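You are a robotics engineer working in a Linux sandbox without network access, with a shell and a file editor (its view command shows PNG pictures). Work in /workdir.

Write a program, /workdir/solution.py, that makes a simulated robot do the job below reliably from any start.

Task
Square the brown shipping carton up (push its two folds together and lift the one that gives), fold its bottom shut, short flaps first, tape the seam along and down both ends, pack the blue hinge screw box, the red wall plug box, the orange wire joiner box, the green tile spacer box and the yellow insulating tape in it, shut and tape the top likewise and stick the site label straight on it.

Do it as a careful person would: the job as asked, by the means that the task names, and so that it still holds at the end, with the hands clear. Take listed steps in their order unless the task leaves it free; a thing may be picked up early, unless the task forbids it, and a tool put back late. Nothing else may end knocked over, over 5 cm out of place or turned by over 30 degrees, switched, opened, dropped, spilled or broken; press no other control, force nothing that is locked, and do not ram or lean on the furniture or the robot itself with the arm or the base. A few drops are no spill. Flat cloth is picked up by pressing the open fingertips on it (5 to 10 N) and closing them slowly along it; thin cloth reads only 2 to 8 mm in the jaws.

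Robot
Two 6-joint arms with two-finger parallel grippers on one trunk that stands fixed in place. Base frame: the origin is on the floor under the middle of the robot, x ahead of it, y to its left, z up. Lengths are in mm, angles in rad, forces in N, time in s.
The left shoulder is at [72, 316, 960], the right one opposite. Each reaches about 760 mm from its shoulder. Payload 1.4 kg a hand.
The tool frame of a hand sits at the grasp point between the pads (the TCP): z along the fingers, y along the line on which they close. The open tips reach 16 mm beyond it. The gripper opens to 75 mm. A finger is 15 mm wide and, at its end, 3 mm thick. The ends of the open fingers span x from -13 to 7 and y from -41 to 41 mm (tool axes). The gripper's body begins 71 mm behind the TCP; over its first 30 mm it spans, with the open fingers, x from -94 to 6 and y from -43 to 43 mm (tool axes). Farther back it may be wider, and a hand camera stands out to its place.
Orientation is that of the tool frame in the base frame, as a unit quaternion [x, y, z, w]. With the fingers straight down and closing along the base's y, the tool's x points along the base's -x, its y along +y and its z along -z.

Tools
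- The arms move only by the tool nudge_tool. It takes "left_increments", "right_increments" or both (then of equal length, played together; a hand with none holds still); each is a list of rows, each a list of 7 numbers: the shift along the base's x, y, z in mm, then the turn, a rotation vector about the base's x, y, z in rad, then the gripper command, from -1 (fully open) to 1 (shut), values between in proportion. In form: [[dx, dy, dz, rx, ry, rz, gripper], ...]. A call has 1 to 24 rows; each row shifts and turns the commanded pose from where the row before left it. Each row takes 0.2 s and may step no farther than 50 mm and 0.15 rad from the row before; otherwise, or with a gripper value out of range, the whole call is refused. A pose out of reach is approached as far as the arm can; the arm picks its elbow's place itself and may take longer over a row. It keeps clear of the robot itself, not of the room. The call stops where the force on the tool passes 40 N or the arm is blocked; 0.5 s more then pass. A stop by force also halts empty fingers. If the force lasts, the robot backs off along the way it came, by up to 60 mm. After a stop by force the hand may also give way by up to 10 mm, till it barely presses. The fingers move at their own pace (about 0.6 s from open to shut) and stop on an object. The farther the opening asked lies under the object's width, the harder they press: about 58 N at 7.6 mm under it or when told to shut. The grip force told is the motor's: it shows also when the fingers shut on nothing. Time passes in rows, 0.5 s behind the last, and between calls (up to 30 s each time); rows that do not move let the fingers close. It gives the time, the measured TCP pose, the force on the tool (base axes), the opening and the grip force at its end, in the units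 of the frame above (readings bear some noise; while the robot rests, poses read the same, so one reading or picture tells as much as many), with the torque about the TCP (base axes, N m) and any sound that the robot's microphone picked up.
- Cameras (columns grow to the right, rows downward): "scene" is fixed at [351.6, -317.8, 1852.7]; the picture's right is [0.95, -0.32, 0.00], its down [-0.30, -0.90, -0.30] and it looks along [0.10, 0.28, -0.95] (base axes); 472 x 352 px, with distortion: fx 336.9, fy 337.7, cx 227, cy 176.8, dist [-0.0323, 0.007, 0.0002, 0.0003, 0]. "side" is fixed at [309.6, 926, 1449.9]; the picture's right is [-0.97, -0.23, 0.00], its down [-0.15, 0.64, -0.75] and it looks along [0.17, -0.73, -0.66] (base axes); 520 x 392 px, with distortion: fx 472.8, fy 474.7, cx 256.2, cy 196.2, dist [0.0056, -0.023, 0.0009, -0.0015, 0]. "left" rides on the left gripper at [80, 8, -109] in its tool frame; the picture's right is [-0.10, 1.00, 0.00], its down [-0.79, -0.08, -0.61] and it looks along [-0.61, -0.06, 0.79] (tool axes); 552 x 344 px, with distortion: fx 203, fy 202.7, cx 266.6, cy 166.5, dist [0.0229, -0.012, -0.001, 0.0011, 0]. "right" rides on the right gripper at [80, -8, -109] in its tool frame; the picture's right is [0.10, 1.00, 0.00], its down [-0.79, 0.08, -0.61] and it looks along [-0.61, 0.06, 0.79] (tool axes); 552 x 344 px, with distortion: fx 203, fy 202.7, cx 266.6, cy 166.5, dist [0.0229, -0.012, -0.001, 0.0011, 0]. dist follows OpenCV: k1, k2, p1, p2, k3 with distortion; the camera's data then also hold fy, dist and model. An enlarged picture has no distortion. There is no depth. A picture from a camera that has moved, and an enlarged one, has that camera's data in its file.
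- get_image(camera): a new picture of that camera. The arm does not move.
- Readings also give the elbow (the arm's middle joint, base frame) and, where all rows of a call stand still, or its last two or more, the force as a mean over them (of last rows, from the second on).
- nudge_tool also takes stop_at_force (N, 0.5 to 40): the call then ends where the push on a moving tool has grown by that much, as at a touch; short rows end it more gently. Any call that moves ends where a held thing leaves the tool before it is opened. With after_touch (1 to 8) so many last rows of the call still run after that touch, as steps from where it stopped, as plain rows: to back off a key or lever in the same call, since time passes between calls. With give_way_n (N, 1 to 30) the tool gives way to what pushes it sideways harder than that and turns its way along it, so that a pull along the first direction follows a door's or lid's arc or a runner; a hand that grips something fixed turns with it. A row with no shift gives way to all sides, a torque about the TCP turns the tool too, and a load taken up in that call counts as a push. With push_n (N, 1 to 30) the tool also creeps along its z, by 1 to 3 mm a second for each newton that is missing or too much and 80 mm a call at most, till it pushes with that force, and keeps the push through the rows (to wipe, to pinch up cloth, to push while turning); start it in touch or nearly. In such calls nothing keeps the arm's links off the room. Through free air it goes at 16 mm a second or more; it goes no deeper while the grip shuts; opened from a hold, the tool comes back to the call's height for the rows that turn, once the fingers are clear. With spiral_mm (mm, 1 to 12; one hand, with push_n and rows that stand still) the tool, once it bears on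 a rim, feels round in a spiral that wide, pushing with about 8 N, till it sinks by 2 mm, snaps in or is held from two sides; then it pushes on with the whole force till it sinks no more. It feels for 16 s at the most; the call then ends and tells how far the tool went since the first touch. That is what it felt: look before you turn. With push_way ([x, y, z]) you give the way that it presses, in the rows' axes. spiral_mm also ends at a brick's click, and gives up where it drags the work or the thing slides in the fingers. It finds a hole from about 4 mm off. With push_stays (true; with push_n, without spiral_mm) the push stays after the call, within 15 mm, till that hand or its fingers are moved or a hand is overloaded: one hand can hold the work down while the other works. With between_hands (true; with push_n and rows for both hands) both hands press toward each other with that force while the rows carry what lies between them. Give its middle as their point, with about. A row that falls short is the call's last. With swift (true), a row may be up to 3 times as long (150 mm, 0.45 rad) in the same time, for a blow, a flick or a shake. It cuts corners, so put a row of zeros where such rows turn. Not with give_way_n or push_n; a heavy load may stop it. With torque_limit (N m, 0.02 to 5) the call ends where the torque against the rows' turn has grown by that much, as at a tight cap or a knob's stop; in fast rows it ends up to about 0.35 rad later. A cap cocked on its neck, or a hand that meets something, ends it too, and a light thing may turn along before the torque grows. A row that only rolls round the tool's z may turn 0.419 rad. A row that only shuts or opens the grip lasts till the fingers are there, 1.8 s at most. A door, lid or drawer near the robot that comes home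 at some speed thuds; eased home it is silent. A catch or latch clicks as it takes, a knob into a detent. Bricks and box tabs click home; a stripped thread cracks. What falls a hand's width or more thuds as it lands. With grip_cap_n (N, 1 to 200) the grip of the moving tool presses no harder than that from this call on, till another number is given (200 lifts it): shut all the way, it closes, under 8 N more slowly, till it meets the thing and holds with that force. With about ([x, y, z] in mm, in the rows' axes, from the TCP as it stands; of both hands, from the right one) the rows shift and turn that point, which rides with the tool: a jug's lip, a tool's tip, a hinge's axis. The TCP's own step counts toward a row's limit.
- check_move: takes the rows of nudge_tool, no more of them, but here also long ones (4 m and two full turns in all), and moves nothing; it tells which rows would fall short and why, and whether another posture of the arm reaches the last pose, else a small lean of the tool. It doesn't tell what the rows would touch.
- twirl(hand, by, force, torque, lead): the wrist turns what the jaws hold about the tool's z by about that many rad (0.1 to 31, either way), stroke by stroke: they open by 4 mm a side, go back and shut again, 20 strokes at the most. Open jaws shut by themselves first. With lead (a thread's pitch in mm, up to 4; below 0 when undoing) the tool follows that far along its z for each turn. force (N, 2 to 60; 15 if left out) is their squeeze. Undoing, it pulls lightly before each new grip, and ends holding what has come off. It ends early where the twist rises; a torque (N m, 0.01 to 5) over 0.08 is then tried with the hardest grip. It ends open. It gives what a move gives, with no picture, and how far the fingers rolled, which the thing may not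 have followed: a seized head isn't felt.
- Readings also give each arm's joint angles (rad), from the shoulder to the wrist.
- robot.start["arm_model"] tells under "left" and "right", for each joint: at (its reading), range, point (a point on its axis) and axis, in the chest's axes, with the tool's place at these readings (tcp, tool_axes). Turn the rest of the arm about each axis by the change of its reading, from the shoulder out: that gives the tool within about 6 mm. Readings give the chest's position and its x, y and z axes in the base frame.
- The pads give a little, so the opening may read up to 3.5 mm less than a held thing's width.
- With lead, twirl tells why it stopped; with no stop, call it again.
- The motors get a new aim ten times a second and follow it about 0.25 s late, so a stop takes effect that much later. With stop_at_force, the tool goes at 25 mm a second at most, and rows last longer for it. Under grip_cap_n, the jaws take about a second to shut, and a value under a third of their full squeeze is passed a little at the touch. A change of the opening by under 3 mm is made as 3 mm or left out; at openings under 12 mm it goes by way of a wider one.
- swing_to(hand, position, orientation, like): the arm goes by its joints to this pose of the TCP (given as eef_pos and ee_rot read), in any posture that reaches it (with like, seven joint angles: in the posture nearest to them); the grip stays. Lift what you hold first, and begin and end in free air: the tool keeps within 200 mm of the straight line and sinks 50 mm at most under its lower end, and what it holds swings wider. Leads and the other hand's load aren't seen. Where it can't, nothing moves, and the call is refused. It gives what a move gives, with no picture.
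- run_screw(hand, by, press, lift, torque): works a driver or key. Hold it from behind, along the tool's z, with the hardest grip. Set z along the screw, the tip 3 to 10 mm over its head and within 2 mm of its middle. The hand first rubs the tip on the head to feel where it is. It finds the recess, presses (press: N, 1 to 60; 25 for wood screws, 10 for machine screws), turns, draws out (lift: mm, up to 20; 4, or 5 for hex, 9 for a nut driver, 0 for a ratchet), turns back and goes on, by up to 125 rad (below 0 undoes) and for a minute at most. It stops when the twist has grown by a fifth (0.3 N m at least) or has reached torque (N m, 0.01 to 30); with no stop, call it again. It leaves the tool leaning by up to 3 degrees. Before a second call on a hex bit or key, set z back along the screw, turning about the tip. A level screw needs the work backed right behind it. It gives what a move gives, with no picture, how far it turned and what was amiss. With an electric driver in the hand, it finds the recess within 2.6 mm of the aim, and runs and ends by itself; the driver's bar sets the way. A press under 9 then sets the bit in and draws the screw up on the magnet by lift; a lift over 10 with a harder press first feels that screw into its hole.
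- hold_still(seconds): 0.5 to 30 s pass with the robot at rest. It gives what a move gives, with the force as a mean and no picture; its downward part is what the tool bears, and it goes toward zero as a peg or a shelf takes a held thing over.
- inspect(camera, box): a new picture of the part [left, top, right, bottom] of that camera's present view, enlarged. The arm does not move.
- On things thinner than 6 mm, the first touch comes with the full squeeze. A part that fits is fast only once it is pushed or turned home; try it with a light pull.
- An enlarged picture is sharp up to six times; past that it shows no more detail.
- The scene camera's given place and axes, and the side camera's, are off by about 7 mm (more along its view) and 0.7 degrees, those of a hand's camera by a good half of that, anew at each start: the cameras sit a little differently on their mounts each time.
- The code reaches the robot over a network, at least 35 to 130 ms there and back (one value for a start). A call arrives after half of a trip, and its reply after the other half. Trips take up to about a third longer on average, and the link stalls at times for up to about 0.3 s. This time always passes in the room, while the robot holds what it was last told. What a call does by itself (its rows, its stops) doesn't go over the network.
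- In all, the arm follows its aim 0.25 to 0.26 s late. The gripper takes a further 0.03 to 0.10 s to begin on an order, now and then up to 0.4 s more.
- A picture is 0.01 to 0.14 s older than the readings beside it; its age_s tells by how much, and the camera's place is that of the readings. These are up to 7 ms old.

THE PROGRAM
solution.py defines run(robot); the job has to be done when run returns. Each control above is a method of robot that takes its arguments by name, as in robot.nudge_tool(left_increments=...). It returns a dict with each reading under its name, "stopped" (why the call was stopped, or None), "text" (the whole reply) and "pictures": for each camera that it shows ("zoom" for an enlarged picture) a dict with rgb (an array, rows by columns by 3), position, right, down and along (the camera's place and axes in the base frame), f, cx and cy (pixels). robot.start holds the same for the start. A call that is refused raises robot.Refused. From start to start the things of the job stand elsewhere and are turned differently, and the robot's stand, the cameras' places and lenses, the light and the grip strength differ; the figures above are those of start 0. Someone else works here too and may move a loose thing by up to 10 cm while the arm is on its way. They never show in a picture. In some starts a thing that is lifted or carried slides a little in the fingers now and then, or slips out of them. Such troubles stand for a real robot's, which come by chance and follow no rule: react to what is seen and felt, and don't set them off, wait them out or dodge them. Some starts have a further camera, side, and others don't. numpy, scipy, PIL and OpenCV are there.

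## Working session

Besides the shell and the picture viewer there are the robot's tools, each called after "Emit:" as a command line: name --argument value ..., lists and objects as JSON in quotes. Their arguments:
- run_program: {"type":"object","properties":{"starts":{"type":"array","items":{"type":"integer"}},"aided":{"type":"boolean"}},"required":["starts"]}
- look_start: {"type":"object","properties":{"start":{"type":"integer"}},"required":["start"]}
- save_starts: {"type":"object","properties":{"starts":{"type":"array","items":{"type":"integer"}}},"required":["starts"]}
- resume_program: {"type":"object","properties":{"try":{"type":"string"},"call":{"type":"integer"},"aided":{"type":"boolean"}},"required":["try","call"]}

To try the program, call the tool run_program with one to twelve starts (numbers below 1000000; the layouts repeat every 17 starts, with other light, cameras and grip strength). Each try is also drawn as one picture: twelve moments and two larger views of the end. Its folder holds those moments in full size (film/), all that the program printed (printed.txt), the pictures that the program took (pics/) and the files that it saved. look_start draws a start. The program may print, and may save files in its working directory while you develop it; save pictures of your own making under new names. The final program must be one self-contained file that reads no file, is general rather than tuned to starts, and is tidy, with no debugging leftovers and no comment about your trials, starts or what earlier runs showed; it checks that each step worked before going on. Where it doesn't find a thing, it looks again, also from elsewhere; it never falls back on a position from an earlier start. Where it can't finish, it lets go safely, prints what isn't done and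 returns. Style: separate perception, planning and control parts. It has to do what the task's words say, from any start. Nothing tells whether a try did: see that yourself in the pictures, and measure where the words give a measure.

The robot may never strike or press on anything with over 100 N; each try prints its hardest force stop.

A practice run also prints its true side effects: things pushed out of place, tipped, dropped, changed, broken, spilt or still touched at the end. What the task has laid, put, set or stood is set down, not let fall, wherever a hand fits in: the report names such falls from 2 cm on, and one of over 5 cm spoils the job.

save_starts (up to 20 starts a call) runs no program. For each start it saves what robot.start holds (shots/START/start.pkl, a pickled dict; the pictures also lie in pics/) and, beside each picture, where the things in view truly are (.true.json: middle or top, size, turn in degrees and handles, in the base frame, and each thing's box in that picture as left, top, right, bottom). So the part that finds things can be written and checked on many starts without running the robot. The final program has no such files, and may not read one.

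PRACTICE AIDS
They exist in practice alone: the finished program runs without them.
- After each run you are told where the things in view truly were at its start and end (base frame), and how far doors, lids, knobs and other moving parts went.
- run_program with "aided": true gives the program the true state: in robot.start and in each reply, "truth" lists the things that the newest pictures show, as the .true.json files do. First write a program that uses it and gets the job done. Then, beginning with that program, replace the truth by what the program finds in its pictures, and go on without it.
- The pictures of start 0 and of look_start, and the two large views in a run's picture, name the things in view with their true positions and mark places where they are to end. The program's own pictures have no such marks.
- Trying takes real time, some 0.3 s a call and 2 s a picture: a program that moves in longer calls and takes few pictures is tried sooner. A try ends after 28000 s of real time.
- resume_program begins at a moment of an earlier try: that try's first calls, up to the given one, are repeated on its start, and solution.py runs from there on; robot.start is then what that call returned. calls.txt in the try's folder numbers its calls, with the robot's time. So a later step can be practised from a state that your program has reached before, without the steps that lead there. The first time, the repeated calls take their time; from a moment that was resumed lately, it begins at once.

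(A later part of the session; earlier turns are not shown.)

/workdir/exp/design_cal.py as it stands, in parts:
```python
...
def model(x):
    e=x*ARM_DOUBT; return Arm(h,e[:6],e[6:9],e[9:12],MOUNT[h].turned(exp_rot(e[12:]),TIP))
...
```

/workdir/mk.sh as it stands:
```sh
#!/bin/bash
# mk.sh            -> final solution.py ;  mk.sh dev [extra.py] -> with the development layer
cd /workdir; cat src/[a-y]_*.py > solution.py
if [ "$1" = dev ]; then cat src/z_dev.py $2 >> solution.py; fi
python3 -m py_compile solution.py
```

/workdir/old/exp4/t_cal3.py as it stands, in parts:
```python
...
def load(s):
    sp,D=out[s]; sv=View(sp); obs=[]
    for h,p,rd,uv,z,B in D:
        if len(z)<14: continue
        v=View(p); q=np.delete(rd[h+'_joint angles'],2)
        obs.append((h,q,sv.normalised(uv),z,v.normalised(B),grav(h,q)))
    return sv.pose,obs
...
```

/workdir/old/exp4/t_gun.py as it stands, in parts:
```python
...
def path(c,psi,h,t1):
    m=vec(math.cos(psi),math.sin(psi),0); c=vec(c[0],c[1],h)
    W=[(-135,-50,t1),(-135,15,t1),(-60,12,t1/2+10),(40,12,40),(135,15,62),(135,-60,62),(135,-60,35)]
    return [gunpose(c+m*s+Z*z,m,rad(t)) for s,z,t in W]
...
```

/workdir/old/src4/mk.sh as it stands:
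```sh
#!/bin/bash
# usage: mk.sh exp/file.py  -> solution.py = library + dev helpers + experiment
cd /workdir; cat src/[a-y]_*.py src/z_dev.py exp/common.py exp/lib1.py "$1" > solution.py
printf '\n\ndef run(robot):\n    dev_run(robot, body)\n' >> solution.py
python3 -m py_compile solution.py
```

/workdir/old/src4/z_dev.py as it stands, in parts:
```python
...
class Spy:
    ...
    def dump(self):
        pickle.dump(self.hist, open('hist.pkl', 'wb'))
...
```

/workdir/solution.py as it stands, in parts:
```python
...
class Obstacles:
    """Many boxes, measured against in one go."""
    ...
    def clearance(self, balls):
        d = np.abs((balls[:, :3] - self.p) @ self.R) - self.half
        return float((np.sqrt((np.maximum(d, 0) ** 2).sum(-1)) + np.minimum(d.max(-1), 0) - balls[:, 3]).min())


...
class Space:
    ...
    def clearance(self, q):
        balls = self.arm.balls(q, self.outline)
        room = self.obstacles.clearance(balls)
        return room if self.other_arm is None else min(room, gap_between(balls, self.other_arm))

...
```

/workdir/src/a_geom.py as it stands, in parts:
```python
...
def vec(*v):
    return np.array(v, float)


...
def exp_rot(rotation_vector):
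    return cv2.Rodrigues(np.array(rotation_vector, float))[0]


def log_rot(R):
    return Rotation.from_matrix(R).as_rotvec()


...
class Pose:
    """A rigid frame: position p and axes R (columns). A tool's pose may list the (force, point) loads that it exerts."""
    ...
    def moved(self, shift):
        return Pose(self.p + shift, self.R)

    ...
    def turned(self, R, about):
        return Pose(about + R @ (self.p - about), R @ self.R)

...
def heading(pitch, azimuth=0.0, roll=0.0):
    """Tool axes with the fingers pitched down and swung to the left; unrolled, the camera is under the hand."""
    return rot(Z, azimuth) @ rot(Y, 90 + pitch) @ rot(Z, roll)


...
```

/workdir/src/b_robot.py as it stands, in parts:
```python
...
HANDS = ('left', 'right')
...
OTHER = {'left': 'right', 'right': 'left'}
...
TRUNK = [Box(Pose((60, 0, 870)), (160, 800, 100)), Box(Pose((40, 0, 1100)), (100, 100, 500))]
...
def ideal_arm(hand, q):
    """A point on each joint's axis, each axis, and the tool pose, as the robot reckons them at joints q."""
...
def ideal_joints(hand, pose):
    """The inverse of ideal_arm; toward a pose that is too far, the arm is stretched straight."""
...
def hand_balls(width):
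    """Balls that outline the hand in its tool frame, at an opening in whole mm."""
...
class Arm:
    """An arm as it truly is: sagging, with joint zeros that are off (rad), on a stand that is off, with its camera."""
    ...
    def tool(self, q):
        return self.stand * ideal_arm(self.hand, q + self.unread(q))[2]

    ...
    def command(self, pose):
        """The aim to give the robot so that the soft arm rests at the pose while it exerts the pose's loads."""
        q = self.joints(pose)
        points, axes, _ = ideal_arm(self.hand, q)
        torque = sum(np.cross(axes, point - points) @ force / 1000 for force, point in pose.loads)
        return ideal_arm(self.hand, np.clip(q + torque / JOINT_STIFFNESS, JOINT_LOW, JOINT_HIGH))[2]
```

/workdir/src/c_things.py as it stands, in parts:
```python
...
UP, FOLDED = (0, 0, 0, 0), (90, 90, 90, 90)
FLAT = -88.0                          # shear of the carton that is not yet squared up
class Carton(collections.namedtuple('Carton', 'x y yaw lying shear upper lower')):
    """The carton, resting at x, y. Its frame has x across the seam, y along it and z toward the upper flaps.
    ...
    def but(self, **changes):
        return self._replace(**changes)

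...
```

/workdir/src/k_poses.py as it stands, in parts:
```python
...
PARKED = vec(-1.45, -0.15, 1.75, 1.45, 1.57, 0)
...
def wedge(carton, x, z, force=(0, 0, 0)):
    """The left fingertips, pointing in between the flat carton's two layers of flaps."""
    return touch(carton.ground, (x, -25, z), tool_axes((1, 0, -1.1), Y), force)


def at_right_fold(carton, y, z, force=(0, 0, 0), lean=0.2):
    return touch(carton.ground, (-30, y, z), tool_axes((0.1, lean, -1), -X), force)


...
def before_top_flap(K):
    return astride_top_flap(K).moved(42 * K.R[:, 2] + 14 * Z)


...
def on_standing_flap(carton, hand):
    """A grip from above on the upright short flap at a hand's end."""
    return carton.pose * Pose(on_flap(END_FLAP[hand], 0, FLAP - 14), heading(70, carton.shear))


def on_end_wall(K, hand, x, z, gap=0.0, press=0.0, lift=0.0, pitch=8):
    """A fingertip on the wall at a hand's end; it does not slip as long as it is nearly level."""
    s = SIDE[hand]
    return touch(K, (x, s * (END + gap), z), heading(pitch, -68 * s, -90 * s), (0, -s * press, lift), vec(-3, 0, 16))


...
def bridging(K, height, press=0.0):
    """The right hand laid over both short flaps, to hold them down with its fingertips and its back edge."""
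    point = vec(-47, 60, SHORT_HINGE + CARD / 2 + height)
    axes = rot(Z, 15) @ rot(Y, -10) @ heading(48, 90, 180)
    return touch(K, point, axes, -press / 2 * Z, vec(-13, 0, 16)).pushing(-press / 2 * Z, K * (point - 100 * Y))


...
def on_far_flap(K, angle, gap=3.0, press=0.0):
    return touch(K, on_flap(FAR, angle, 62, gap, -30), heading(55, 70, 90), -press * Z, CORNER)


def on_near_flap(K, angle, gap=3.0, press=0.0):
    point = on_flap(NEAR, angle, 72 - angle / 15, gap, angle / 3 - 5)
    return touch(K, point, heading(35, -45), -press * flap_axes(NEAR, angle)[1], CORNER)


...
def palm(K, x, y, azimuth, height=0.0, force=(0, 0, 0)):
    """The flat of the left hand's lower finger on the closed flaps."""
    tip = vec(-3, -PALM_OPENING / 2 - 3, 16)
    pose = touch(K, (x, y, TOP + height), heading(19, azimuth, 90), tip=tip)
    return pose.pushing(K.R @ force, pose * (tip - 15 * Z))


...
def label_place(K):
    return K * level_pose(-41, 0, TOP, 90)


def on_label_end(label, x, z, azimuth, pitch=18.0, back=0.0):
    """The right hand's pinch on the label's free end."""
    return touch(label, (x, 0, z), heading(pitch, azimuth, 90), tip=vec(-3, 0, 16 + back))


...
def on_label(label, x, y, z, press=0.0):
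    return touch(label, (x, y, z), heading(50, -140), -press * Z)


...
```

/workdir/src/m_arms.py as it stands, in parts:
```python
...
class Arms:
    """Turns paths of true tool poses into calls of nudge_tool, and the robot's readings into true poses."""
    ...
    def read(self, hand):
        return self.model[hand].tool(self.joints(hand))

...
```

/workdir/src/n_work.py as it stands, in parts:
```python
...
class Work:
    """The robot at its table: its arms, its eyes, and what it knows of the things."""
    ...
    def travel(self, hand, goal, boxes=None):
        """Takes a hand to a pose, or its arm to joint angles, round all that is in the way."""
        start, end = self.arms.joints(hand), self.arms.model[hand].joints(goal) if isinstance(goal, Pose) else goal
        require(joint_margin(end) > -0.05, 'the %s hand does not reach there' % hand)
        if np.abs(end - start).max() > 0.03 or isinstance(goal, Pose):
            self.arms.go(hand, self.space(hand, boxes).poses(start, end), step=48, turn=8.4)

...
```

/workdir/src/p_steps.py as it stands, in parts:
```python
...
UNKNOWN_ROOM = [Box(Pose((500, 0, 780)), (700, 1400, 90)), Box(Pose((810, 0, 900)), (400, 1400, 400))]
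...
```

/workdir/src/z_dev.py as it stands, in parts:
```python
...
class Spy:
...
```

```bash
cd /workdir && ./ov 069 30 | cut -c1-220; grep -n "would meet" -r runs/069_start2/calls.txt | head; python3 - <<'E'
import pickle
H=pickle.load(open('runs/069_start2/hist.pkl','rb'))
for n,name,at,kw,r in H:
    if 'meet' in r.get('text',''):
        print(n,at,[l for l in r['text'].split('\n') if 'meet' in l], r['left_eef_pos'], r['left_ee_rot'], r['left_joint angles'], r['left_elbow'])
E
```

```text
## 069_start1
   17: again @283
   25: #365 gap_to_edge:5 the tape gun is not in the hand
   == end (resume at 467)
## 069_start2
   2: #55 pin_lower_layer:4 left hand out of reach, approached as far as the arm can: row 6 (row 6: the arm would meet the robot's body; s
   2: #55 step failed: the move was stopped: out of reach
   2: again @59
   2: #64 pin_lower_layer:4 left hand out of reach, approached as far as the arm can: row 7 (row 7: the arm would meet the robot's body; s
   2: #64 step failed: the move was stopped: out of reach
   2: again @68
   17: again @324
   25: #436 tape_left_half:9 left hand out of reach, approached as far as the arm can: row 1 (row 1: the arm would meet the robot's body; s
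   25: #438 route:49 no free way for the left arm
   25: #449 step failed: no free way for the left arm
   25: #456 carton:14 the carton is not to be made out
   25: again @461
   25: #467 take_by_end_walls:3 the left hand does not reach there
   25: #470 take_by_end_walls:3 the left hand does not reach there
   25: #474 take_by_end_walls:3 the left hand does not reach there
   25: #478 take_by_end_walls:3 the left hand does not reach there
   25: #482 step failed: the left hand does not reach there
   25: again @490
   25: #494 take_by_end_walls:3 the left hand does not reach there
   25: #498 take_by_end_walls:3 the left hand does not reach there
   25: #502 take_by_end_walls:3 the left hand does not reach there
   25: #506 take_by_end_walls:3 the left hand does not reach there
   25: #510 step failed: the left hand does not reach there
   GAVE UP the left hand does not reach there
## 069_start3
   10: #162 tape_left_half:3 the tape does not hold the flaps down
   10: #191 step failed: the tape does not hold the flaps down
   10: again @196
   10: #247 put_gun_back:9 stopped in row 24 (right hand): the held thing left the tool; the commanded pose is now the measured one
   10: #256 sight_gun:7 the tape gun is not to be found
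   10: #269 sight_gun:7 the tape gun is not to be found
   10: #281 sight_gun:7 the tape gun is not to be found
   10: #293 sight_gun:7 the tape gun is not to be found
   10: again @308
   10: #323 sight_gun:7 the tape gun is not to be found
   10: #335 sight_gun:7 the tape gun is not to be found
   10: #347 sight_gun:7 the tape gun is not to be found
   10: #359 sight_gun:7 the tape gun is not to be found
   10: #369 step failed: the tape gun is not to be found
   GAVE UP the tape gun is not to be found
## 069_start4
   1: again @51
   1: again @59
   GAVE UP sliding the flat carton within reach did not work
## 069_start5
   1: again @49
   1: again @57
   GAVE UP sliding the flat carton within reach did not work
## 069_start6
   14: #244 pick_up:6 the blue hinge screw box is not between the fingers
   14: again @247
   25: #383 take_gun:5 stopped in row 4 (right hand): the held thing left the tool; the commanded pose is now the measured one
   25: #390 sight_gun:7 the tape gun is not to be found
   25: #402 sight_gun:7 the tape gun is not to be found
   25: #414 sight_gun:7 the tape gun is not to be found
   25: #424 step failed: the tape gun is not to be found
   25: again @426
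   25: #429 sight_gun:7 the tape gun is not to be found
   25: #441 sight_gun:7 the tape gun is not to be found
   25: #453 sight_gun:7 the tape gun is not to be found
   25: #465 sight_gun:7 the tape gun is not to be found
   25: #475 step failed: the tape gun is not to be found
   25: again @477
   25: #480 sight_gun:7 the tape gun is not to be found
   25: #492 sight_gun:7 the tape gun is not to be found
   25: #504 sight_gun:7 the tape gun is not to be found
   25: #516 sight_gun:7 the tape gun is not to be found
   25: #526 step failed: the tape gun is not to be found
   GAVE UP the tape gun is not to be found
55 pin_lower_layer:4 ["left hand out of reach, approached as far as the arm can: row 6 (row 6: the arm would meet the robot's body; short by 5.0 mm and 0.0 rad)"] [292.7, 1.1, 762.6] [0.673, 0.642, 0.241, 0.276] [1.232, 0.682, 0.0, 2.114, -0.026, 2.239, -0.517] [121.9, 124.0, 1165.0]
64 pin_lower_layer:4 ["left hand out of reach, approached as far as the arm can: row 7 (row 7: the arm would meet the robot's body; short by 5.0 mm and 0.0 rad)"] [297.9, 3.5, 759.4] [0.682, 0.633, 0.236, 0.279] [1.215, 0.681, 0.0, 2.143, -0.086, 2.218, -0.569] [124.9, 126.1, 1165.2]
436 tape_left_half:9 ["left hand out of reach, approached as far as the arm can: row 1 (row 1: the arm would meet the robot's body; short by 12.0 mm and 0.052 rad)"] [350.3, -20.3, 880.0] [0.68, 0.446, 0.317, 0.487] [1.162, 0.497, 0.0, 2.428, -0.918, 2.272, -1.274] [117.8, 166.0, 1192.1]
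```

```bash
cd /workdir && cat src/h_eyes.py && sed -n 95,173p src/f_edges.py
```

```text
# ======================================================================================
# PERCEPTION: taking pictures
# ======================================================================================
class Eyes:
    """Takes pictures and finds the things in them. `body` tells where the arms are."""

    def __init__(self, robot, body):
        self.robot, self.body = robot, body
        self.lenses = {camera: View(robot.start['pictures'][camera]) for camera in ('scene', *HANDS)}
        self.scene = self.lenses['scene'].pose

    def place(self, camera):
        return self.scene if camera == 'scene' else self.body.read(camera) * self.body.model[camera].mount

    def picture(self, camera, points=None):
        """A camera's whole picture, or the part of it that holds the points, enlarged."""
        pose = self.place(camera)
        if points is None:
            return View(self.robot.get_image(camera=camera)['pictures'][camera], pose)
        box = self.lenses[camera].seen_from(pose).window(points)
        return View(self.robot.inspect(camera=camera, box=box)['pictures']['zoom'], pose)

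    def survey(self):
        """The scene camera's picture, then enlarged parts of it that cover the work."""
        tiles = [corners((340, 430, 0)) + (x, y, TABLE_Z) for x in (350, 650) for y in (400, -400, 0)]
        return [self.picture('scene', points) for points in [None] + tiles]

    def chart(self, camera, centre, reach, z=TABLE_Z):
        """A new chart of the surroundings of a point."""
        around = corners((2 * reach, 2 * reach, 0)) + (*centre[:2], z)
        view = self.picture(camera, around if camera == 'scene' else None)
        return Chart([view], around[0, :2], around[-1, :2], z, step=1.0)

    def hidden(self):
        """Balls round what of the robot may hide a thing from the scene camera."""
        return np.vstack([self.body.balls(hand) for hand in HANDS])

    def carton(self, guesses):
        """The carton in the likeliest of the states that it may be in; it is sought farther afield if none fits well."""
        hidden = self.hidden()

        def views(cartons, margin):
            points = np.vstack([box.corners() for carton in cartons for box in carton.boxes()])
            return [self.picture('scene', np.vstack([points + margin, points - margin]))]

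        close = views(guesses, 25)
        fits = [fit_carton(close, guess, hidden) for guess in guesses]
        carton, score = max(fits, key=lambda fit: fit[1] + 0.1 * (fit is fits[0] and fit[0].lying))
        if score < 1:
            elsewhere = search_carton(views(guesses, 110), guesses, hidden)
            carton, score = max((carton, score), fit_carton(views([elsewhere], 25), elsewhere, hidden, 10), key=lambda fit: fit[1])
        require(score > 0.8, 'the carton is not to be made out')
        return carton

    def held_gun(self):
        tool = self.body.read('right')
        close = self.picture('right', tool * np.array([(20, -20, 0), (20, 45, 0), (95, -20, 0), (95, 45, 0)]))
        return find_held_gun(self.picture('right'), close, tool)
    flat, rigid = guess.shear == FLAT, guess.lying or guess.upper == FOLDED
    start = (guess.x, guess.y, guess.yaw) + (() if flat else (guess.shear,) if rigid else (guess.shear, *guess.upper))
    slant = 0.5 if FOLDED in (guess.upper, guess.lower) else 2 + abs(guess.shear) / 8 if guess.lying else spread / 2
    spreads = (spread, spread, spread / 4, slant) + tuple(spread / 2 if abs(angle) > 5 else 2 for angle in guess.upper)

    def carton(x):
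        return guess.but(x=x[0], y=x[1], yaw=x[2], shear=FLAT if flat else x[3], upper=tuple(x[4:]) or guess.upper)

    x, score = fit_edges(views, lambda x: carton(x).boxes() + carton(x).tape(), start, spreads[:len(start)], hidden)
    found = carton(x).but(upper=FOLDED) if min(carton(x).upper[:2]) > 70 else carton(x)
    return found, score / (0.68 if flat else 0.73 if rigid else 0.8)


def search_carton(views, guesses, hidden):
    """The carton in one of the guessed states, but shifted by up to a hand's length and turned."""
    best = None, 0.0
    for i in range(1, 26):
        far, turn = 26 * math.sqrt(i), 25 * (i % 3 - 1) * (i > 7)
        starts = [guess.but(x=guess.x + far * cos(137.5 * i), y=guess.y + far * sin(137.5 * i), yaw=guess.yaw + turn) for guess in guesses]
        best = max([best] + [fit_carton(views, start, hidden) for start in starts], key=lambda fit: fit[1])
        if best[1] > 1.05:
            break
    return best[0]


def guess_flat_carton(chart):
    """The flat carton, roughly, from the two dark slots between its flaps."""
    grey = np.log(chart.rgb.mean(-1, dtype=np.float32) + 10)
    card = cv2.blur(chart.coloured(8, 30, 45).astype(np.float32), (21, 21)) > 0.6
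    dark = cv2.blur(np.minimum(cv2.morphologyEx(grey, cv2.MORPH_BLACKHAT, disc(6 / chart.step)), 0.5) * card, (3, 3))
    along = np.arange(-132, 133, 6)
    weights = np.where(np.abs(along) > LONG_HINGE, 1.0, -0.7)
    guesses = []
    for yaw in range(-40, 41, 2):
        shifts = np.outer(along / chart.step, (cos(yaw), sin(yaw))).round().astype(int)
        score = sum(w * np.roll(dark, -s[::-1], (0, 1)) for w, s in zip(weights, shifts))
        row, column = np.unravel_index(np.argmax(score), score.shape)
        guesses.append((score[row, column], (*chart.points[row, column], yaw)))
    slots = level_pose(*max(guesses)[1])
    return Carton(*(slots * (50 * Y))[:2], slots.yaw, True, FLAT, UP, UP)


# Edges of the gun that the hand's own camera sees: the handle's two ends and sides, then the sides of the steel plate over it.
GUN_EDGES = np.array([((-62, -6, -11), (-62, 6, -11)), ((50, -6, -27), (50, 6, -27))] +
                     [((x, y, -9), (x + 25, y, -9)) for x in (-55, 18) for y in (-11, 11)] +
                     [((51.5, -13.6, -29), (60, -14.9, -29)), ((60, 38.6, -29), (51.5, 38.7, -29))])


def redness(view):
    red, green, blue = np.moveaxis(view.rgb.astype(np.float32) + 6, -1, 0)
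    view = copy.copy(view)
    view.rgb = np.dstack([300 + 500 * np.clip(1 - (np.maximum(green, blue) + np.abs(green - blue)) / red, 0.05, 0.4)] * 3)
    return view


def find_held_gun(whole, close, tool):
    """The gun in the tool frame, from the hand's own picture and an enlarged one of where the handle meets the plate."""
    start, weights = vec(22, 0, 16, -19, 0), vec(3, 3, 0.5, 0.5, 0.5, 0.5, 3, 3)
    rough, fine = [redness(whole)] * 6, [whole] + [redness(close)] + [redness(whole)] * 2 + [redness(close)] * 2 + [close] * 2

    def held(x):
        return Pose(x[:3], rot(Y, x[3]) @ rot(Z, x[4]))

    def gap_to_edge(view, edge, reach):
        """How far, as a function of x, a model's edge lies from the strongest one near it, or the plate's from its first."""
        ends, zoom = view.project(tool * held(x) * edge), view.K[0, 0] / 200
        normal, reach = unit((ends[1] - ends[0])[::-1] * (1, -1)), round(reach * zoom)
        profile = edge_profiles(view, ends[None], normal[None], reach)[0]
        require(views is fine or profile.max() > 0.4, 'the tape gun is not in the hand')
        if view is close:
            profile[np.argmax(profile > 0.75 * profile.max()) + 6:] = 0
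        found = normal @ ends.mean(0) + np.argmax(profile) / 2 - reach
        return lambda x: (normal @ view.project(tool * held(x) * edge.mean(0)) - found) / zoom

    x = start
    for views, reaches in ((rough, (60, 60, 8, 8, 8, 8)), (rough, (6,) * 6), (fine, (9, 5, 4, 4, 4, 4, 16, 16)), (fine, (4,) * 8)):
        gaps = list(map(gap_to_edge, views, GUN_EDGES, reaches))
        x = least_squares(lambda x: [w * gap(x) for w, gap in zip(weights, gaps)] + list((x - start) / (30, 2, 10, 12, 3)), x, loss='soft_l1').x
    return held(x * (1, 0, 1, 1, 0))
```

```bash
cd /workdir && cat > exp/probe.py <<'E'
def run(robot):
    A = Arms(robot); out = []
    C = Carton(440, -15, 0, False, 0, UP, FOLDED); K = C.pose
    flat = Carton(450, -15, 0, True, FLAT, UP, UP)
    rng = np.random.default_rng(0)
    bases = {'left': [wedge(flat, -148, 3), palm(K, -66, 0, -25), on_near_flap(K, 0), on_near_flap(K, 60), before_top_flap(flat.but(shear=0).pose), on_label(label_place(K), 0, 0, 2), on_end_wall(K, 'left', -58, -11), on_standing_flap(C, 'left')],
             'right': [bridging(K, 2), on_end_wall(K, 'right', -58, -11), on_label_end(label_place(K), -40, 9, 10), on_far_flap(K, 90), at_right_fold(flat, -220, 10), Pose((440, 0, 1050), heading(20, 70))]}
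    for hand in HANDS:
        for bi, base in enumerate(bases[hand]):
            for k in range(12):
                P = base.moved(vec(0, rng.uniform(-110, 110), rng.uniform(0, 100) * (k % 2)))
                P = P.turned(exp_rot(rng.normal(size=3) * 0.1), P.p)
                a = A.model[hand].command(P.moved((430 - P.p[0]) * X)); at = A.sent[hand]
                rows = [[*(a.p - at.p), *log_rot(a.R @ at.R.T), 0], [-280, 0, 0, 0, 0, 0, 0]]
                try: r = robot.check_move(**{hand + '_increments': [[float(v) for v in row] for row in rows]}); t = r['text']
                except Exception as e: t = 'ERR ' + str(e)
                out.append((hand, bi, a.p, a.R, t))
                if k < 1: print(hand, bi, t[:300])
    pickle.dump(out, open('probe.pkl', 'wb'))
E
./mk.sh dev exp/probe.py && echo ok
```

```text
ok
```

Emit:
run_program --starts '[2]' --aided true

```text
start 2: the program ran to its end; ended at 12 s after 168 calls; force stops 0; side effects: none; picture: runs/070_start2/film.png
truly, at the start (base frame, mm): brown shipping carton middle [465.0, 7.0, 742.0], turned -100.0 degrees; blue hinge screw box middle [430.0, 344.0, 759.0], turned 139.0 degrees; brown shipping carton inside top [421.0, 15.0, 828.0], turned -100.0 degrees; red wall plug box middle [298.0, 207.0, 760.0], turned 111.0 degrees; orange wire joiner box middle [410.0, 226.0, 758.0], turned 11.0 degrees; green tile spacer box middle [541.0, 203.0, 757.0], turned -175.0 degrees; yellow insulating tape middle [597.0, 291.0, 749.0], turned 1.0 degrees; site label middle [363.0, -529.0, 815.0], turned -84.0 degrees; brown shipping carton back bottom flap middle [343.0, -143.0, 752.0], turned to 0.0 degrees (shut 90.0, open 0.0); brown shipping carton left bottom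 flap middle [383.0, 58.0, 749.0], turned to 0.0 degrees (shut 90.0, open 0.0); brown shipping carton right bottom flap middle [340.0, -179.0, 745.0], turned to -0.0 degrees (shut 90.0, open 0.0); brown shipping carton front bottom flap middle [373.0, 24.0, 742.0], turned to 0.0 degrees (shut 90.0, open 0.0); brown shipping carton back wall middle [435.0, -160.0, 752.0], turned to 178.0 degrees (shut 90.0, open 0.0); brown shipping carton left wall middle [471.0, 42.0, 749.0], turned to 2.0 degrees (shut 90.0, open 0.0); brown shipping carton right wall middle [429.0, -195.0, 745.0], turned to 2.0 degrees (shut 90.0, open 0.0); brown shipping carton back top flap middle [527.0, -176.0, 752.0], turned to 0.0 degrees (shut 90.0, open 0.0)
truly, at the end (base frame, mm): brown shipping carton middle [465.0, 7.0, 742.0], turned -100.0 degrees; blue hinge screw box middle [430.0, 344.0, 759.0], turned 139.0 degrees; brown shipping carton inside top [421.0, 15.0, 828.0], turned -100.0 degrees; red wall plug box middle [298.0, 207.0, 760.0], turned 111.0 degrees; orange wire joiner box middle [410.0, 226.0, 758.0], turned 11.0 degrees; green tile spacer box middle [541.0, 203.0, 757.0], turned -175.0 degrees; yellow insulating tape middle [597.0, 291.0, 749.0], turned 1.0 degrees; site label middle [363.0, -529.0, 815.0], turned -84.0 degrees; brown shipping carton back bottom flap middle [343.0, -143.0, 752.0], turned to 0.0 degrees (shut 90.0, open 0.0); brown shipping carton left bottom flap middle [383.0, 58.0, 749.0], turned to 0.0 degrees (shut 90.0, open 0.0); brown shipping carton right bottom flap middle [340.0, -179.0, 745.0], turned to -0.0 degrees (shut 90.0, open 0.0); brown shipping carton front bottom flap middle [373.0, 24.0, 742.0], turned to 0.0 degrees (shut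 90.0, open 0.0); brown shipping carton back wall middle [435.0, -160.0, 752.0], turned to 178.0 degrees (shut 90.0, open 0.0); brown shipping carton left wall middle [471.0, 42.0, 749.0], turned to 2.0 degrees (shut 90.0, open 0.0); brown shipping carton right wall middle [429.0, -195.0, 745.0], turned to 2.0 degrees (shut 90.0, open 0.0); brown shipping carton back top flap middle [527.0, -176.0, 752.0], turned to 0.0 degrees (shut 90.0, open 0.0)
truly, parts that move: brown shipping carton back bottom flap turns from 90 (shut) to 0 (open) degrees: 0 at the start, 0 to 0 on the way, 0 at the end; brown shipping carton left bottom flap turns from 90 (shut) to 0 (open) degrees: 0 at the start, 0 to 0 on the way, 0 at the end; brown shipping carton right bottom flap turns from 90 (shut) to 0 (open) degrees: -0 at the start, -0 to -0 on the way, -0 at the end; brown shipping carton front bottom flap turns from 90 (shut) to 0 (open) degrees: 0 at the start, 0 to 0 on the way, 0 at the end; brown shipping carton back wall turns from 90 (shut) to 0 (open) degrees: 178 at the start, 178 to 178 on the way, 178 at the end; brown shipping carton left wall turns from 90 (shut) to 0 (open) degrees: 2 at the start, 2 to 2 on the way, 2 at the end; brown shipping carton right wall turns from 90 (shut) to 0 (open) degrees: 2 at the start, 2 to 2 on the way, 2 at the end; brown shipping carton back top flap turns from 90 (shut) to 0 (open) degrees: 0 at the start, 0 to 0 on the way, 0 at the end
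left 0 left hand would fall short: row 1, 2 (row 1: the arm would meet the other arm; short by 122.0 mm and 0.628 rad; no clear posture reaches the last pose from here)
left 1 left hand would fall short: row 1, 2 (row 1: the arm would meet the other arm; short by 170.0 mm and 1.326 rad; no clear posture reaches the last pose from here)
left 2 every row is in reach
left 3 left hand would fall short: row 2 (row 2: the arm would meet the other arm; short by 272.0 mm and 0.0 rad; another posture of the arm reaches the last pose)
left 4 left hand would fall short: row 2 (row 2: joint 3 at its end (1 is at the shoulder); short by 105.0 mm and 0.0 rad; no clear posture reaches the last pose from here; it does with the tool turned by [0.175, 0.14, -0.122] rad about the base axes)
left 5 left hand would fall short: row 1, 2 (row 1: the arm would meet the other arm; short by 101.0 mm and 0.262 rad; no clear posture reaches the last pose from here; it does with the tool turned by [-0.314, 0.314, -0.279] rad about the base axes)
left 6 left hand would fall short: row 2 (row 2: joint 4 at its end (1 is at the shoulder); short by 256.0 mm and 0.0 rad; no clear posture reaches the last pose from here)
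left 7 left hand would fall short: row 2 (row 2: the arm would meet the other arm; short by 255.0 mm and 0.0 rad; another posture of the arm reaches the last pose)
right 0 right hand would fall short: row 2 (row 2: joint 6 at its end (1 is at the shoulder); short by 136.0 mm and 0.0 rad; no clear posture reaches the last pose from here)
right 1 right hand would fall short: row 2 (row 2: joint 5 at its end (1 is at the shoulder); short by 188.0 mm and 0.017 rad; no clear posture reaches the last pose from here)
right 2 right hand would fall short: row 2 (row 2: the arm would meet the robot's body; short by 24.0 mm and 0.0 rad; no clear posture reaches the last pose from here)
right 3 right hand would fall short: row 2 (row 2: the arm would meet the robot's body; short by 42.0 mm and 0.0 rad; no clear posture reaches the last pose from here)
right 4 right hand would fall short: row 2 (row 2: the arm would meet the robot's body; short by 55.0 mm and 0.0 rad; no clear posture reaches the last pose from here)
right 5 every row is in reach
```

```bash
cd /workdir && python3 - <<'E'
s=open('exp/probe.py').read()
s=s.replace("    A = Arms(robot); out = []\n","    w = Work(robot); A = w.arms; out = []\n")
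s=s.replace("    for hand in HANDS:\n        for bi","    for hand in HANDS:\n        w.travel(OTHER[hand], PARKED, UNKNOWN_ROOM); w.travel(hand, vec(0.3, 0.3, 1.5, 0.6, 1.57, 0), UNKNOWN_ROOM)\n        for bi")
s=s.replace("range(12)","range(20)").replace("if k < 1: print(hand, bi, t[:300])","")
s=s.replace("def run(robot):\n","def run(robot):\n    global SPY\n    SPY = Spy(robot)\n")
open('exp/probe.py','w').write(s)
E
./mk.sh dev exp/probe.py && echo ok
```

```text
ok
```

Emit:
run_program --starts '[2]' --aided true

```text
start 2: the program ran to its end; ended at 35 s after 284 calls; force stops 0; side effects: none; picture: runs/071_start2/film.png
truly, at the start (base frame, mm): brown shipping carton middle [465.0, 7.0, 742.0], turned -100.0 degrees; blue hinge screw box middle [430.0, 344.0, 759.0], turned 139.0 degrees; brown shipping carton inside top [421.0, 15.0, 828.0], turned -100.0 degrees; red wall plug box middle [298.0, 207.0, 760.0], turned 111.0 degrees; orange wire joiner box middle [410.0, 226.0, 758.0], turned 11.0 degrees; green tile spacer box middle [541.0, 203.0, 757.0], turned -175.0 degrees; yellow insulating tape middle [597.0, 291.0, 749.0], turned 1.0 degrees; site label middle [363.0, -529.0, 815.0], turned -84.0 degrees; brown shipping carton back bottom flap middle [343.0, -143.0, 752.0], turned to 0.0 degrees (shut 90.0, open 0.0); brown shipping carton left bottom flap middle [383.0, 58.0, 749.0], turned to 0.0 degrees (shut 90.0, open 0.0); brown shipping carton right bottom flap middle [340.0, -179.0, 745.0], turned to -0.0 degrees (shut 90.0, open 0.0); brown shipping carton front bottom flap middle [373.0, 24.0, 742.0], turned to 0.0 degrees (shut 90.0, open 0.0); brown shipping carton back wall middle [435.0, -160.0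, 752.0], turned to 178.0 degrees (shut 90.0, open 0.0); brown shipping carton left wall middle [471.0, 42.0, 749.0], turned to 2.0 degrees (shut 90.0, open 0.0); brown shipping carton right wall middle [429.0, -195.0, 745.0], turned to 2.0 degrees (shut 90.0, open 0.0); brown shipping carton back top flap middle [527.0, -176.0, 752.0], turned to 0.0 degrees (shut 90.0, open 0.0)
truly, at the end (base frame, mm): brown shipping carton middle [465.0, 7.0, 742.0], turned -100.0 degrees; blue hinge screw box middle [430.0, 344.0, 759.0], turned 139.0 degrees; brown shipping carton inside top [421.0, 15.0, 828.0], turned -100.0 degrees; red wall plug box middle [298.0, 207.0, 760.0], turned 111.0 degrees; orange wire joiner box middle [410.0, 226.0, 758.0], turned 11.0 degrees; green tile spacer box middle [541.0, 203.0, 757.0], turned -175.0 degrees; yellow insulating tape middle [597.0, 291.0, 749.0], turned 1.0 degrees; site label middle [363.0, -529.0, 815.0], turned -84.0 degrees; brown shipping carton back top flap middle [527.0, -176.0, 752.0], turned to 0.0 degrees (shut 90.0, open 0.0); carton leaflet middle [708.0, -149.0, 873.0], turned -90.0 degrees; brown shipping carton back wall middle [435.0, -160.0, 752.0], turned to 178.0 degrees (shut 90.0, open 0.0); brown shipping carton right wall middle [429.0, -195.0, 745.0], turned to 2.0 degrees (shut 90.0, open 0.0); brown shipping carton front top flap middle [557.0, -9.0, 742.0], turned to 0.0 degrees (shut 90.0, open 0.0); brown shipping carton back bottom flap middle [343.0, -143.0, 752.0], turned to 0.0 degrees (shut 90.0, open 0.0); red tape gun middle [428.0, -358.0, 769.0], turned -7.0 degrees; brown shipping carton right bottom flap middle [340.0, -179.0, 745.0], turned to -0.0 degrees (shut 90.0, open 0.0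)
truly, parts that move: brown shipping carton back bottom flap turns from 90 (shut) to 0 (open) degrees: 0 at the start, 0 to 0 on the way, 0 at the end; brown shipping carton left bottom flap turns from 90 (shut) to 0 (open) degrees: 0 at the start, 0 to 0 on the way, 0 at the end; brown shipping carton right bottom flap turns from 90 (shut) to 0 (open) degrees: -0 at the start, -0 to -0 on the way, -0 at the end; brown shipping carton front bottom flap turns from 90 (shut) to 0 (open) degrees: 0 at the start, 0 to 0 on the way, 0 at the end; brown shipping carton back wall turns from 90 (shut) to 0 (open) degrees: 178 at the start, 178 to 178 on the way, 178 at the end; brown shipping carton left wall turns from 90 (shut) to 0 (open) degrees: 2 at the start, 2 to 2 on the way, 2 at the end; brown shipping carton right wall turns from 90 (shut) to 0 (open) degrees: 2 at the start, 2 to 2 on the way, 2 at the end; brown shipping carton back top flap turns from 90 (shut) to 0 (open) degrees: 0 at the start, 0 to 0 on the way, 0 at the end
```

```bash
cd /workdir && export OMP_NUM_THREADS=1 && cat > exp/t_probe.py <<'E'
import sys; sys.path.insert(0,'/workdir')
import glob
exec(''.join(open(f).read() for f in sorted(glob.glob('/workdir/src/[a-y]_*.py'))))
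import pickle
np.set_printoptions(precision=0, suppress=True, linewidth=200)
O=pickle.load(open('runs/071_start2/probe.pkl','rb'))
pts=[]
for hand,bi,p,R,t in O:
    m=re.search(r"row 2 \(row 2: the arm would meet the robot's body; short by ([\d.]+) mm and ([\d.]+)",t)
    if not m or 'row 1' in t: continue
    P=Pose(p+vec(-280+float(m.group(1)),0,0),R)
    q=ideal_joints(hand,P); A=Arm(hand)
    outline=hand_balls(38)
    balls=A.balls(q,outline)
    cl=[Obstacles([b]).clearance(balls) for b in TRUNK]
    k=int(np.argmin(cl)); b=TRUNK[k]
    d=[Obstacles([b]).clearance(x[None]) for x in balls]; i=int(np.argmin(d))
    print(hand,bi,P.p,'rot',m.group(2),'cl',np.array(cl),'ball',i-len(outline),balls[i])
    pts.append((hand,q))
pickle.dump(pts,open('/tmp/pts.pkl','wb'))
E
python3 exp/t_probe.py | awk 'NR%2==0' | head -70
```

```text
left 0 [268.  52. 813.] rot 0.0 cl [-27. -13.] ball 27 [148.  13. 924.  36.]
left 0 [ 251. -110.  841.] rot 0.0 cl [  3. -37.] ball 8 [ 109.   47. 1177.   56.]
left 0 [254. -65. 854.] rot 0.0 cl [  4. -36.] ball 12 [ 110.   42. 1168.   56.]
left 0 [251. -81. 803.] rot 0.0 cl [-10. -30.] ball 7 [ 113.   63. 1150.   56.]
left 0 [249.  47. 775.] rot 0.0 cl [-1. -7.] ball 8 [ 134.   72. 1192.   56.]
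left 0 [ 275. -116.  800.] rot 0.0 cl [-24. -37.] ball 7 [ 109.   45. 1130.   56.]
left 0 [278.  -1. 773.] rot 0.0 cl [-4. -9.] ball 11 [ 135.   63. 1161.   56.]
left 0 [252.  70. 847.] rot 0.0 cl [ 5. -9.] ball 13 [ 130.   74. 1152.   56.]
left 0 [297.  56. 764.] rot 0.0 cl [-1.  9.] ball 17 [189. -14. 945.  56.]
left 0 [268.  65. 841.] rot 0.0 cl [-9. -6.] ball -12 [156.  44. 938.  33.]
left 1 [278.  38. 880.] rot 0.0 cl [-23. -10.] ball -12 [138.  48. 930.  33.]
left 1 [275. -71. 894.] rot 0.0 cl [-11. -41.] ball 14 [ 105.   51. 1055.   56.]
left 1 [168.  17. 977.] rot 0.0 cl [ 32. -59.] ball 26 [  19.   31. 1086.   40.]
left 1 [152.  61. 921.] rot 0.0 cl [-31. -31.] ball -132 [ 99.  96. 890.   2.]
left 1 [185. -93. 968.] rot 0.0 cl [ 20. -97.] ball 16 [  34.    9. 1065.   56.]
left 1 [195.  70. 968.] rot 0.0 cl [ 10. -69.] ball 27 [  22.   21. 1020.   40.]
left 1 [280. -90. 881.] rot 0.0 cl [-19. -40.] ball 12 [ 104.   58. 1109.   56.]
left 1 [268.  -6. 880.] rot 0.0 cl [-17. -15.] ball -13 [149.  14. 933.  33.]
left 3 [211.  95. 892.] rot 0.0 cl [-63.  63.] ball -2 [ 97. 191. 875.  20.]
left 3 [188. 112. 903.] rot 0.0 cl [-35.  63.] ball -2 [ 88. 224. 905.  20.]
left 4 [ 160.  -75. 1002.] rot 0.0 cl [ 54. -77.] ball -12 [  36.   -6. 1054.   33.]
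left 5 [198.  27. 857.] rot 0.0 cl [-44.  48.] ball -1 [115. 147. 896.  20.]
left 5 [ 201. -114.  859.] rot 0.0 cl [-36.  -2.] ball -2 [121.   6. 904.  20.]
left 5 [203. -84. 858.] rot 0.0 cl [-20.  -8.] ball -2 [113.  18. 920.  20.]
left 5 [ 207. -100.  859.] rot 0.0 cl [-55. -28.] ball -2 [105.   7. 885.  20.]
left 5 [204.  59. 857.] rot 0.0 cl [-37.  65.] ball -2 [123. 178. 903.  20.]
left 6 [292. 161. 823.] rot 0.0 cl [ 23. 206.] ball -1 [183. 258. 846.  20.]
left 6 [312. 195. 798.] rot 0.0 cl [ 22. 203.] ball -1 [182. 256. 824.  20.]
left 6 [301. 224. 783.] rot 0.0 cl [ 27. 237.] ball -2 [185. 308. 808.  20.]
left 6 [294. 174. 828.] rot 0.0 cl [ 23. 215.] ball -1 [183. 267. 852.  20.]
left 6 [307. 172. 820.] rot 0.0 cl [ 22. 191.] ball -1 [182. 244. 847.  20.]
left 7 [170. 217. 909.] rot 0.0 cl [ 13. 135.] ball -70 [154. 252. 924.   2.]
right 1 [ 314. -265.  780.] rot 0.0 cl [ 26. 253.] ball -1 [ 184. -322.  806.   20.]
right 1 [ 311. -153.  843.] rot 0.0 cl [ 18. 169.] ball 16 [ 214. -310.  924.   56.]
right 1 [ 304. -254.  877.] rot 0.0 cl [ 18. 236.] ball -1 [ 178. -327.  885.   20.]
right 1 [ 297. -180.  797.] rot 0.0 cl [ 25. 220.] ball -1 [ 185. -269.  826.   20.]
right 2 [170. -60. 857.] rot 0.0 cl [-33.  75.] ball -2 [ 105. -186.  907.   20.]
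right 2 [ 184. -167.  851.] rot 0.0 cl [-34. 133.] ball -1 [ 126. -298.  891.   20.]
right 2 [173.  12. 858.] rot 0.0 cl [-53.  44.] ball -2 [ 104. -118.  887.   20.]
right 2 [172. -82. 868.] rot 0.0 cl [-32.  77.] ball -2 [ 127. -220.  908.   20.]
right 2 [174.  26. 869.] rot 0.0 cl [-46.  26.] ball -2 [  97. -100.  894.   20.]
right 2 [ 168. -123.  878.] rot 0.0 cl [-22.  88.] ball -2 [ 109. -255.  918.   20.]
right 2 [ 180. -119.  856.] rot 0.0 cl [-39. 100.] ball -2 [ 121. -253.  886.   20.]
right 2 [ 176. -161.  856.] rot 0.0 cl [-40. 121.] ball -2 [ 120. -295.  893.   20.]
right 3 [193.  25. 858.] rot 0.0 cl [ 11. -15.] ball -2 [ 95. -39. 951.  20.]
right 3 [192. -81. 857.] rot 0.0 cl [21. 51.] ball -2 [  97. -132.  961.   20.]
right 3 [201.  52. 859.] rot 0.0 cl [ 14. -17.] ball -2 [ 93.  18. 954.  20.]
right 3 [187. -47. 859.] rot 0.0 cl [16. 12.] ball -1 [ 89. -82. 965.  20.]
right 3 [ 190. -103.  857.] rot 0.0 cl [-7. 73.] ball -2 [  74. -155.  933.   20.]
right 3 [202.  37. 859.] rot 0.0 cl [ -3. -26.] ball -2 [ 84.  -8. 937.  20.]
right 3 [ 194. -107.  857.] rot 0.0 cl [10. 77.] ball -2 [  90. -159.  950.   20.]
right 3 [188. -49. 858.] rot 0.0 cl [ 9. 15.] ball -2 [ 81. -99. 949.  20.]
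right 4 [ 208. -314.  771.] rot 0.0 cl [-41. 214.] ball -1 [ 119. -339.  887.   20.]
right 4 [ 193. -212.  817.] rot 0.0 cl [-27. 136.] ball -2 [  81. -222.  913.   20.]
right 4 [ 177. -341.  821.] rot 0.0 cl [ -9. 176.] ball -2 [  82. -365.  931.   20.]
right 4 [ 213. -345.  784.] rot 0.0 cl [-48. 208.] ball -2 [ 112. -370.  888.   20.]
right 4 [ 173. -137.  836.] rot 0.0 cl [20. 89.] ball -2 [  99. -174.  960.   20.]
right 4 [ 234. -308.  832.] rot 0.0 cl [ -0. 193.] ball -2 [ 135. -336.  940.   20.]
right 4 [ 209. -232.  830.] rot 0.0 cl [ 10. 161.] ball -2 [ 122. -243.  950.   20.]
right 4 [ 226. -248.  819.] rot 0.0 cl [-24. 178.] ball -2 [ 115. -262.  916.   20.]
right 4 [ 174. -160.  839.] rot 0.0 cl [  6. 119.] ball -2 [  89. -220.  946.   20.]
right 4 [ 215. -236.  800.] rot 0.0 cl [-37. 182.] ball -2 [ 113. -266.  903.   20.]
```

```bash
cd /workdir && export OMP_NUM_THREADS=1 && cat > exp/t_probe2.py <<'E'
import glob
exec(''.join(open(f).read() for f in sorted(glob.glob('/workdir/src/[a-y]_*.py'))))
import pickle
np.set_printoptions(precision=1, suppress=True, linewidth=200)
pts=pickle.load(open('/tmp/pts.pkl','rb'))
pts+= [('left',np.delete(vec(1.232,0.682,0.0,2.114,-0.026,2.239,-0.517),2))]
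def skeleton(hand,q):
    (_, sh, el, pi, wr, _), axes, tool = ideal_arm(hand,q)
    seg=lambda a,b: np.linspace(a,b,12)
    return [seg(sh,el),seg(el,pi),seg(pi,wr),seg(wr,tool*vec(-44,0,-80)),seg(tool*vec(-44,0,-80),tool.p),seg(tool*vec(0,0,-130),tool*vec(80,0,-120))]
S=[skeleton(*p) for p in pts]
def bd(P,lo,hi):
    d=np.maximum(lo-P,P-hi); return np.sqrt((np.maximum(d,0)**2).sum(-1))+np.minimum(d.max(-1),0)
def cl(x,s):
    r=x[:6]; B=[(vec(-100,-500,600),vec(x[6],500,x[7])),(vec(-100,-x[9],600),vec(x[8],x[9],1500))]
    return np.array([[bd(p,*b).min()-ri for b in B] for p,ri in zip(s,r)])
best=None
rng=np.random.default_rng(0)
for k in range(8):
    x0=vec(45,45,45,45,30,10,120,900,60,40)+rng.normal(size=10)*15
    f=least_squares(lambda x:[cl(x,s).min() for s in S]+list((x-x0)/30),x0,loss='soft_l1',f_scale=4)
    if best is None or f.cost<best.cost: best=f
x=best.x; print(x,best.cost)
res=np.array([cl(x,s).min() for s in S]); print(np.percentile(res,[0,5,25,50,75,95,100]),res[-1])
print(collections.Counter(np.unravel_index(cl(x,s).argmin(),(6,2)) for s in S))
E
timeout 500 python3 exp/t_probe2.py
```

```text
[ 62.   25.3  19.6  17.9  31.2 -14.9 117.9 898.   69.4 -17.8] 3.1481873449303883
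[-0.  0.  0.  0.  0.  0.  0.] 0.0002564339274115923
Counter({(np.int64(0), np.int64(0)): 121, (np.int64(3), np.int64(0)): 1, (np.int64(2), np.int64(1)): 1, (np.int64(5), np.int64(0)): 1, (np.int64(4), np.int64(0)): 1})
```

```bash
cd /workdir && export OMP_NUM_THREADS=1 && sed -i 's/return \[seg(sh,el),/return [seg(0.2*sh+0.8*el,el),/; s/for k in range(8)/for k in range(6)/' exp/t_probe2.py && cat >> exp/t_probe2.py <<'E'
for (h,q),s,r in zip(pts,S,res):
    if abs(r)>12: print(h,ideal_arm(h,q)[2].p,r,np.unravel_index(cl(x,s).argmin(),(6,2)))
E
timeout 550 python3 exp/t_probe2.py | sed 's/np.int64//g' | head -30
```

```text
[ 40.3 -34.3 -31.2 -33.2 -22.8 -32.5 216.6 917.9  56.6 122.4] 2618.5754976036615
[-23.8 -19.7  -4.1  -0.3   4.8  15.1  54.2] -0.8392552273223792
Counter({((4), (0)): 59, ((5), (0)): 37, ((2), (0)): 11, ((0), (1)): 6, ((2), (1)): 5, ((3), (0)): 4, ((3), (1)): 3})
left [252.3  70.4 847.2] 16.27829248355944 ((4), (0))
left [ 159.6 -106.1  966.2] -13.334208118425902 ((2), (1))
left [275.2 -71.3 893.6] 13.345733392094438 ((0), (1))
left [281.  -51.6 880.8] 17.739201193265544 ((4), (0))
left [267.9  -5.6 880.2] 13.538340521029212 ((4), (0))
left [152.9 204.7 909.4] 14.398073079727837 ((4), (0))
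left [169.9 216.8 909.3] 14.300684641366942 ((4), (0))
right [170.  -60.  856.9] -23.824768938954506 ((4), (0))
right [ 210.9 -161.3  949.2] 54.20147910148067 ((4), (0))
right [ 207.7 -157.2  908.6] 13.894058993785407 ((4), (0))
right [173.5  11.9 857.7] -20.323149684290556 ((4), (0))
right [172.5 -81.8 867.8] -21.317335289731645 ((4), (0))
right [ 179.2 -128.5  856.4] -14.630660393731759 ((4), (0))
right [173.7  26.1 869.1] -20.13198853004677 ((4), (0))
right [170.3  10.3 857.7] -23.495905147685377 ((4), (0))
right [ 167.6 -123.   878.1] -16.947746410190817 ((4), (0))
right [ 180.1 -119.2  856.4] -13.678985436445075 ((4), (0))
right [ 175.8 -161.1  856.4] -17.964807597964054 ((4), (0))
right [178.1 -49.3 871.5] -15.718767734526224 ((4), (0))
right [ 176.6 -340.9  820.9] -17.18481525246831 ((4), (0))
right [ 173.4 -137.3  835.7] -20.41934690021482 ((4), (0))
right [ 233.9 -308.   832.3] 40.15391168150178 ((4), (0))
right [ 209.1 -231.5  829.9] 15.308879800947878 ((4), (0))
right [ 226.2 -248.   819.1] 31.402072764461117 ((5), (0))
right [ 173.5 -159.8  838.7] -20.245602986565572 ((4), (0))
right [ 214.9 -235.9  799.7] 17.880945791036346 ((5), (0))
```

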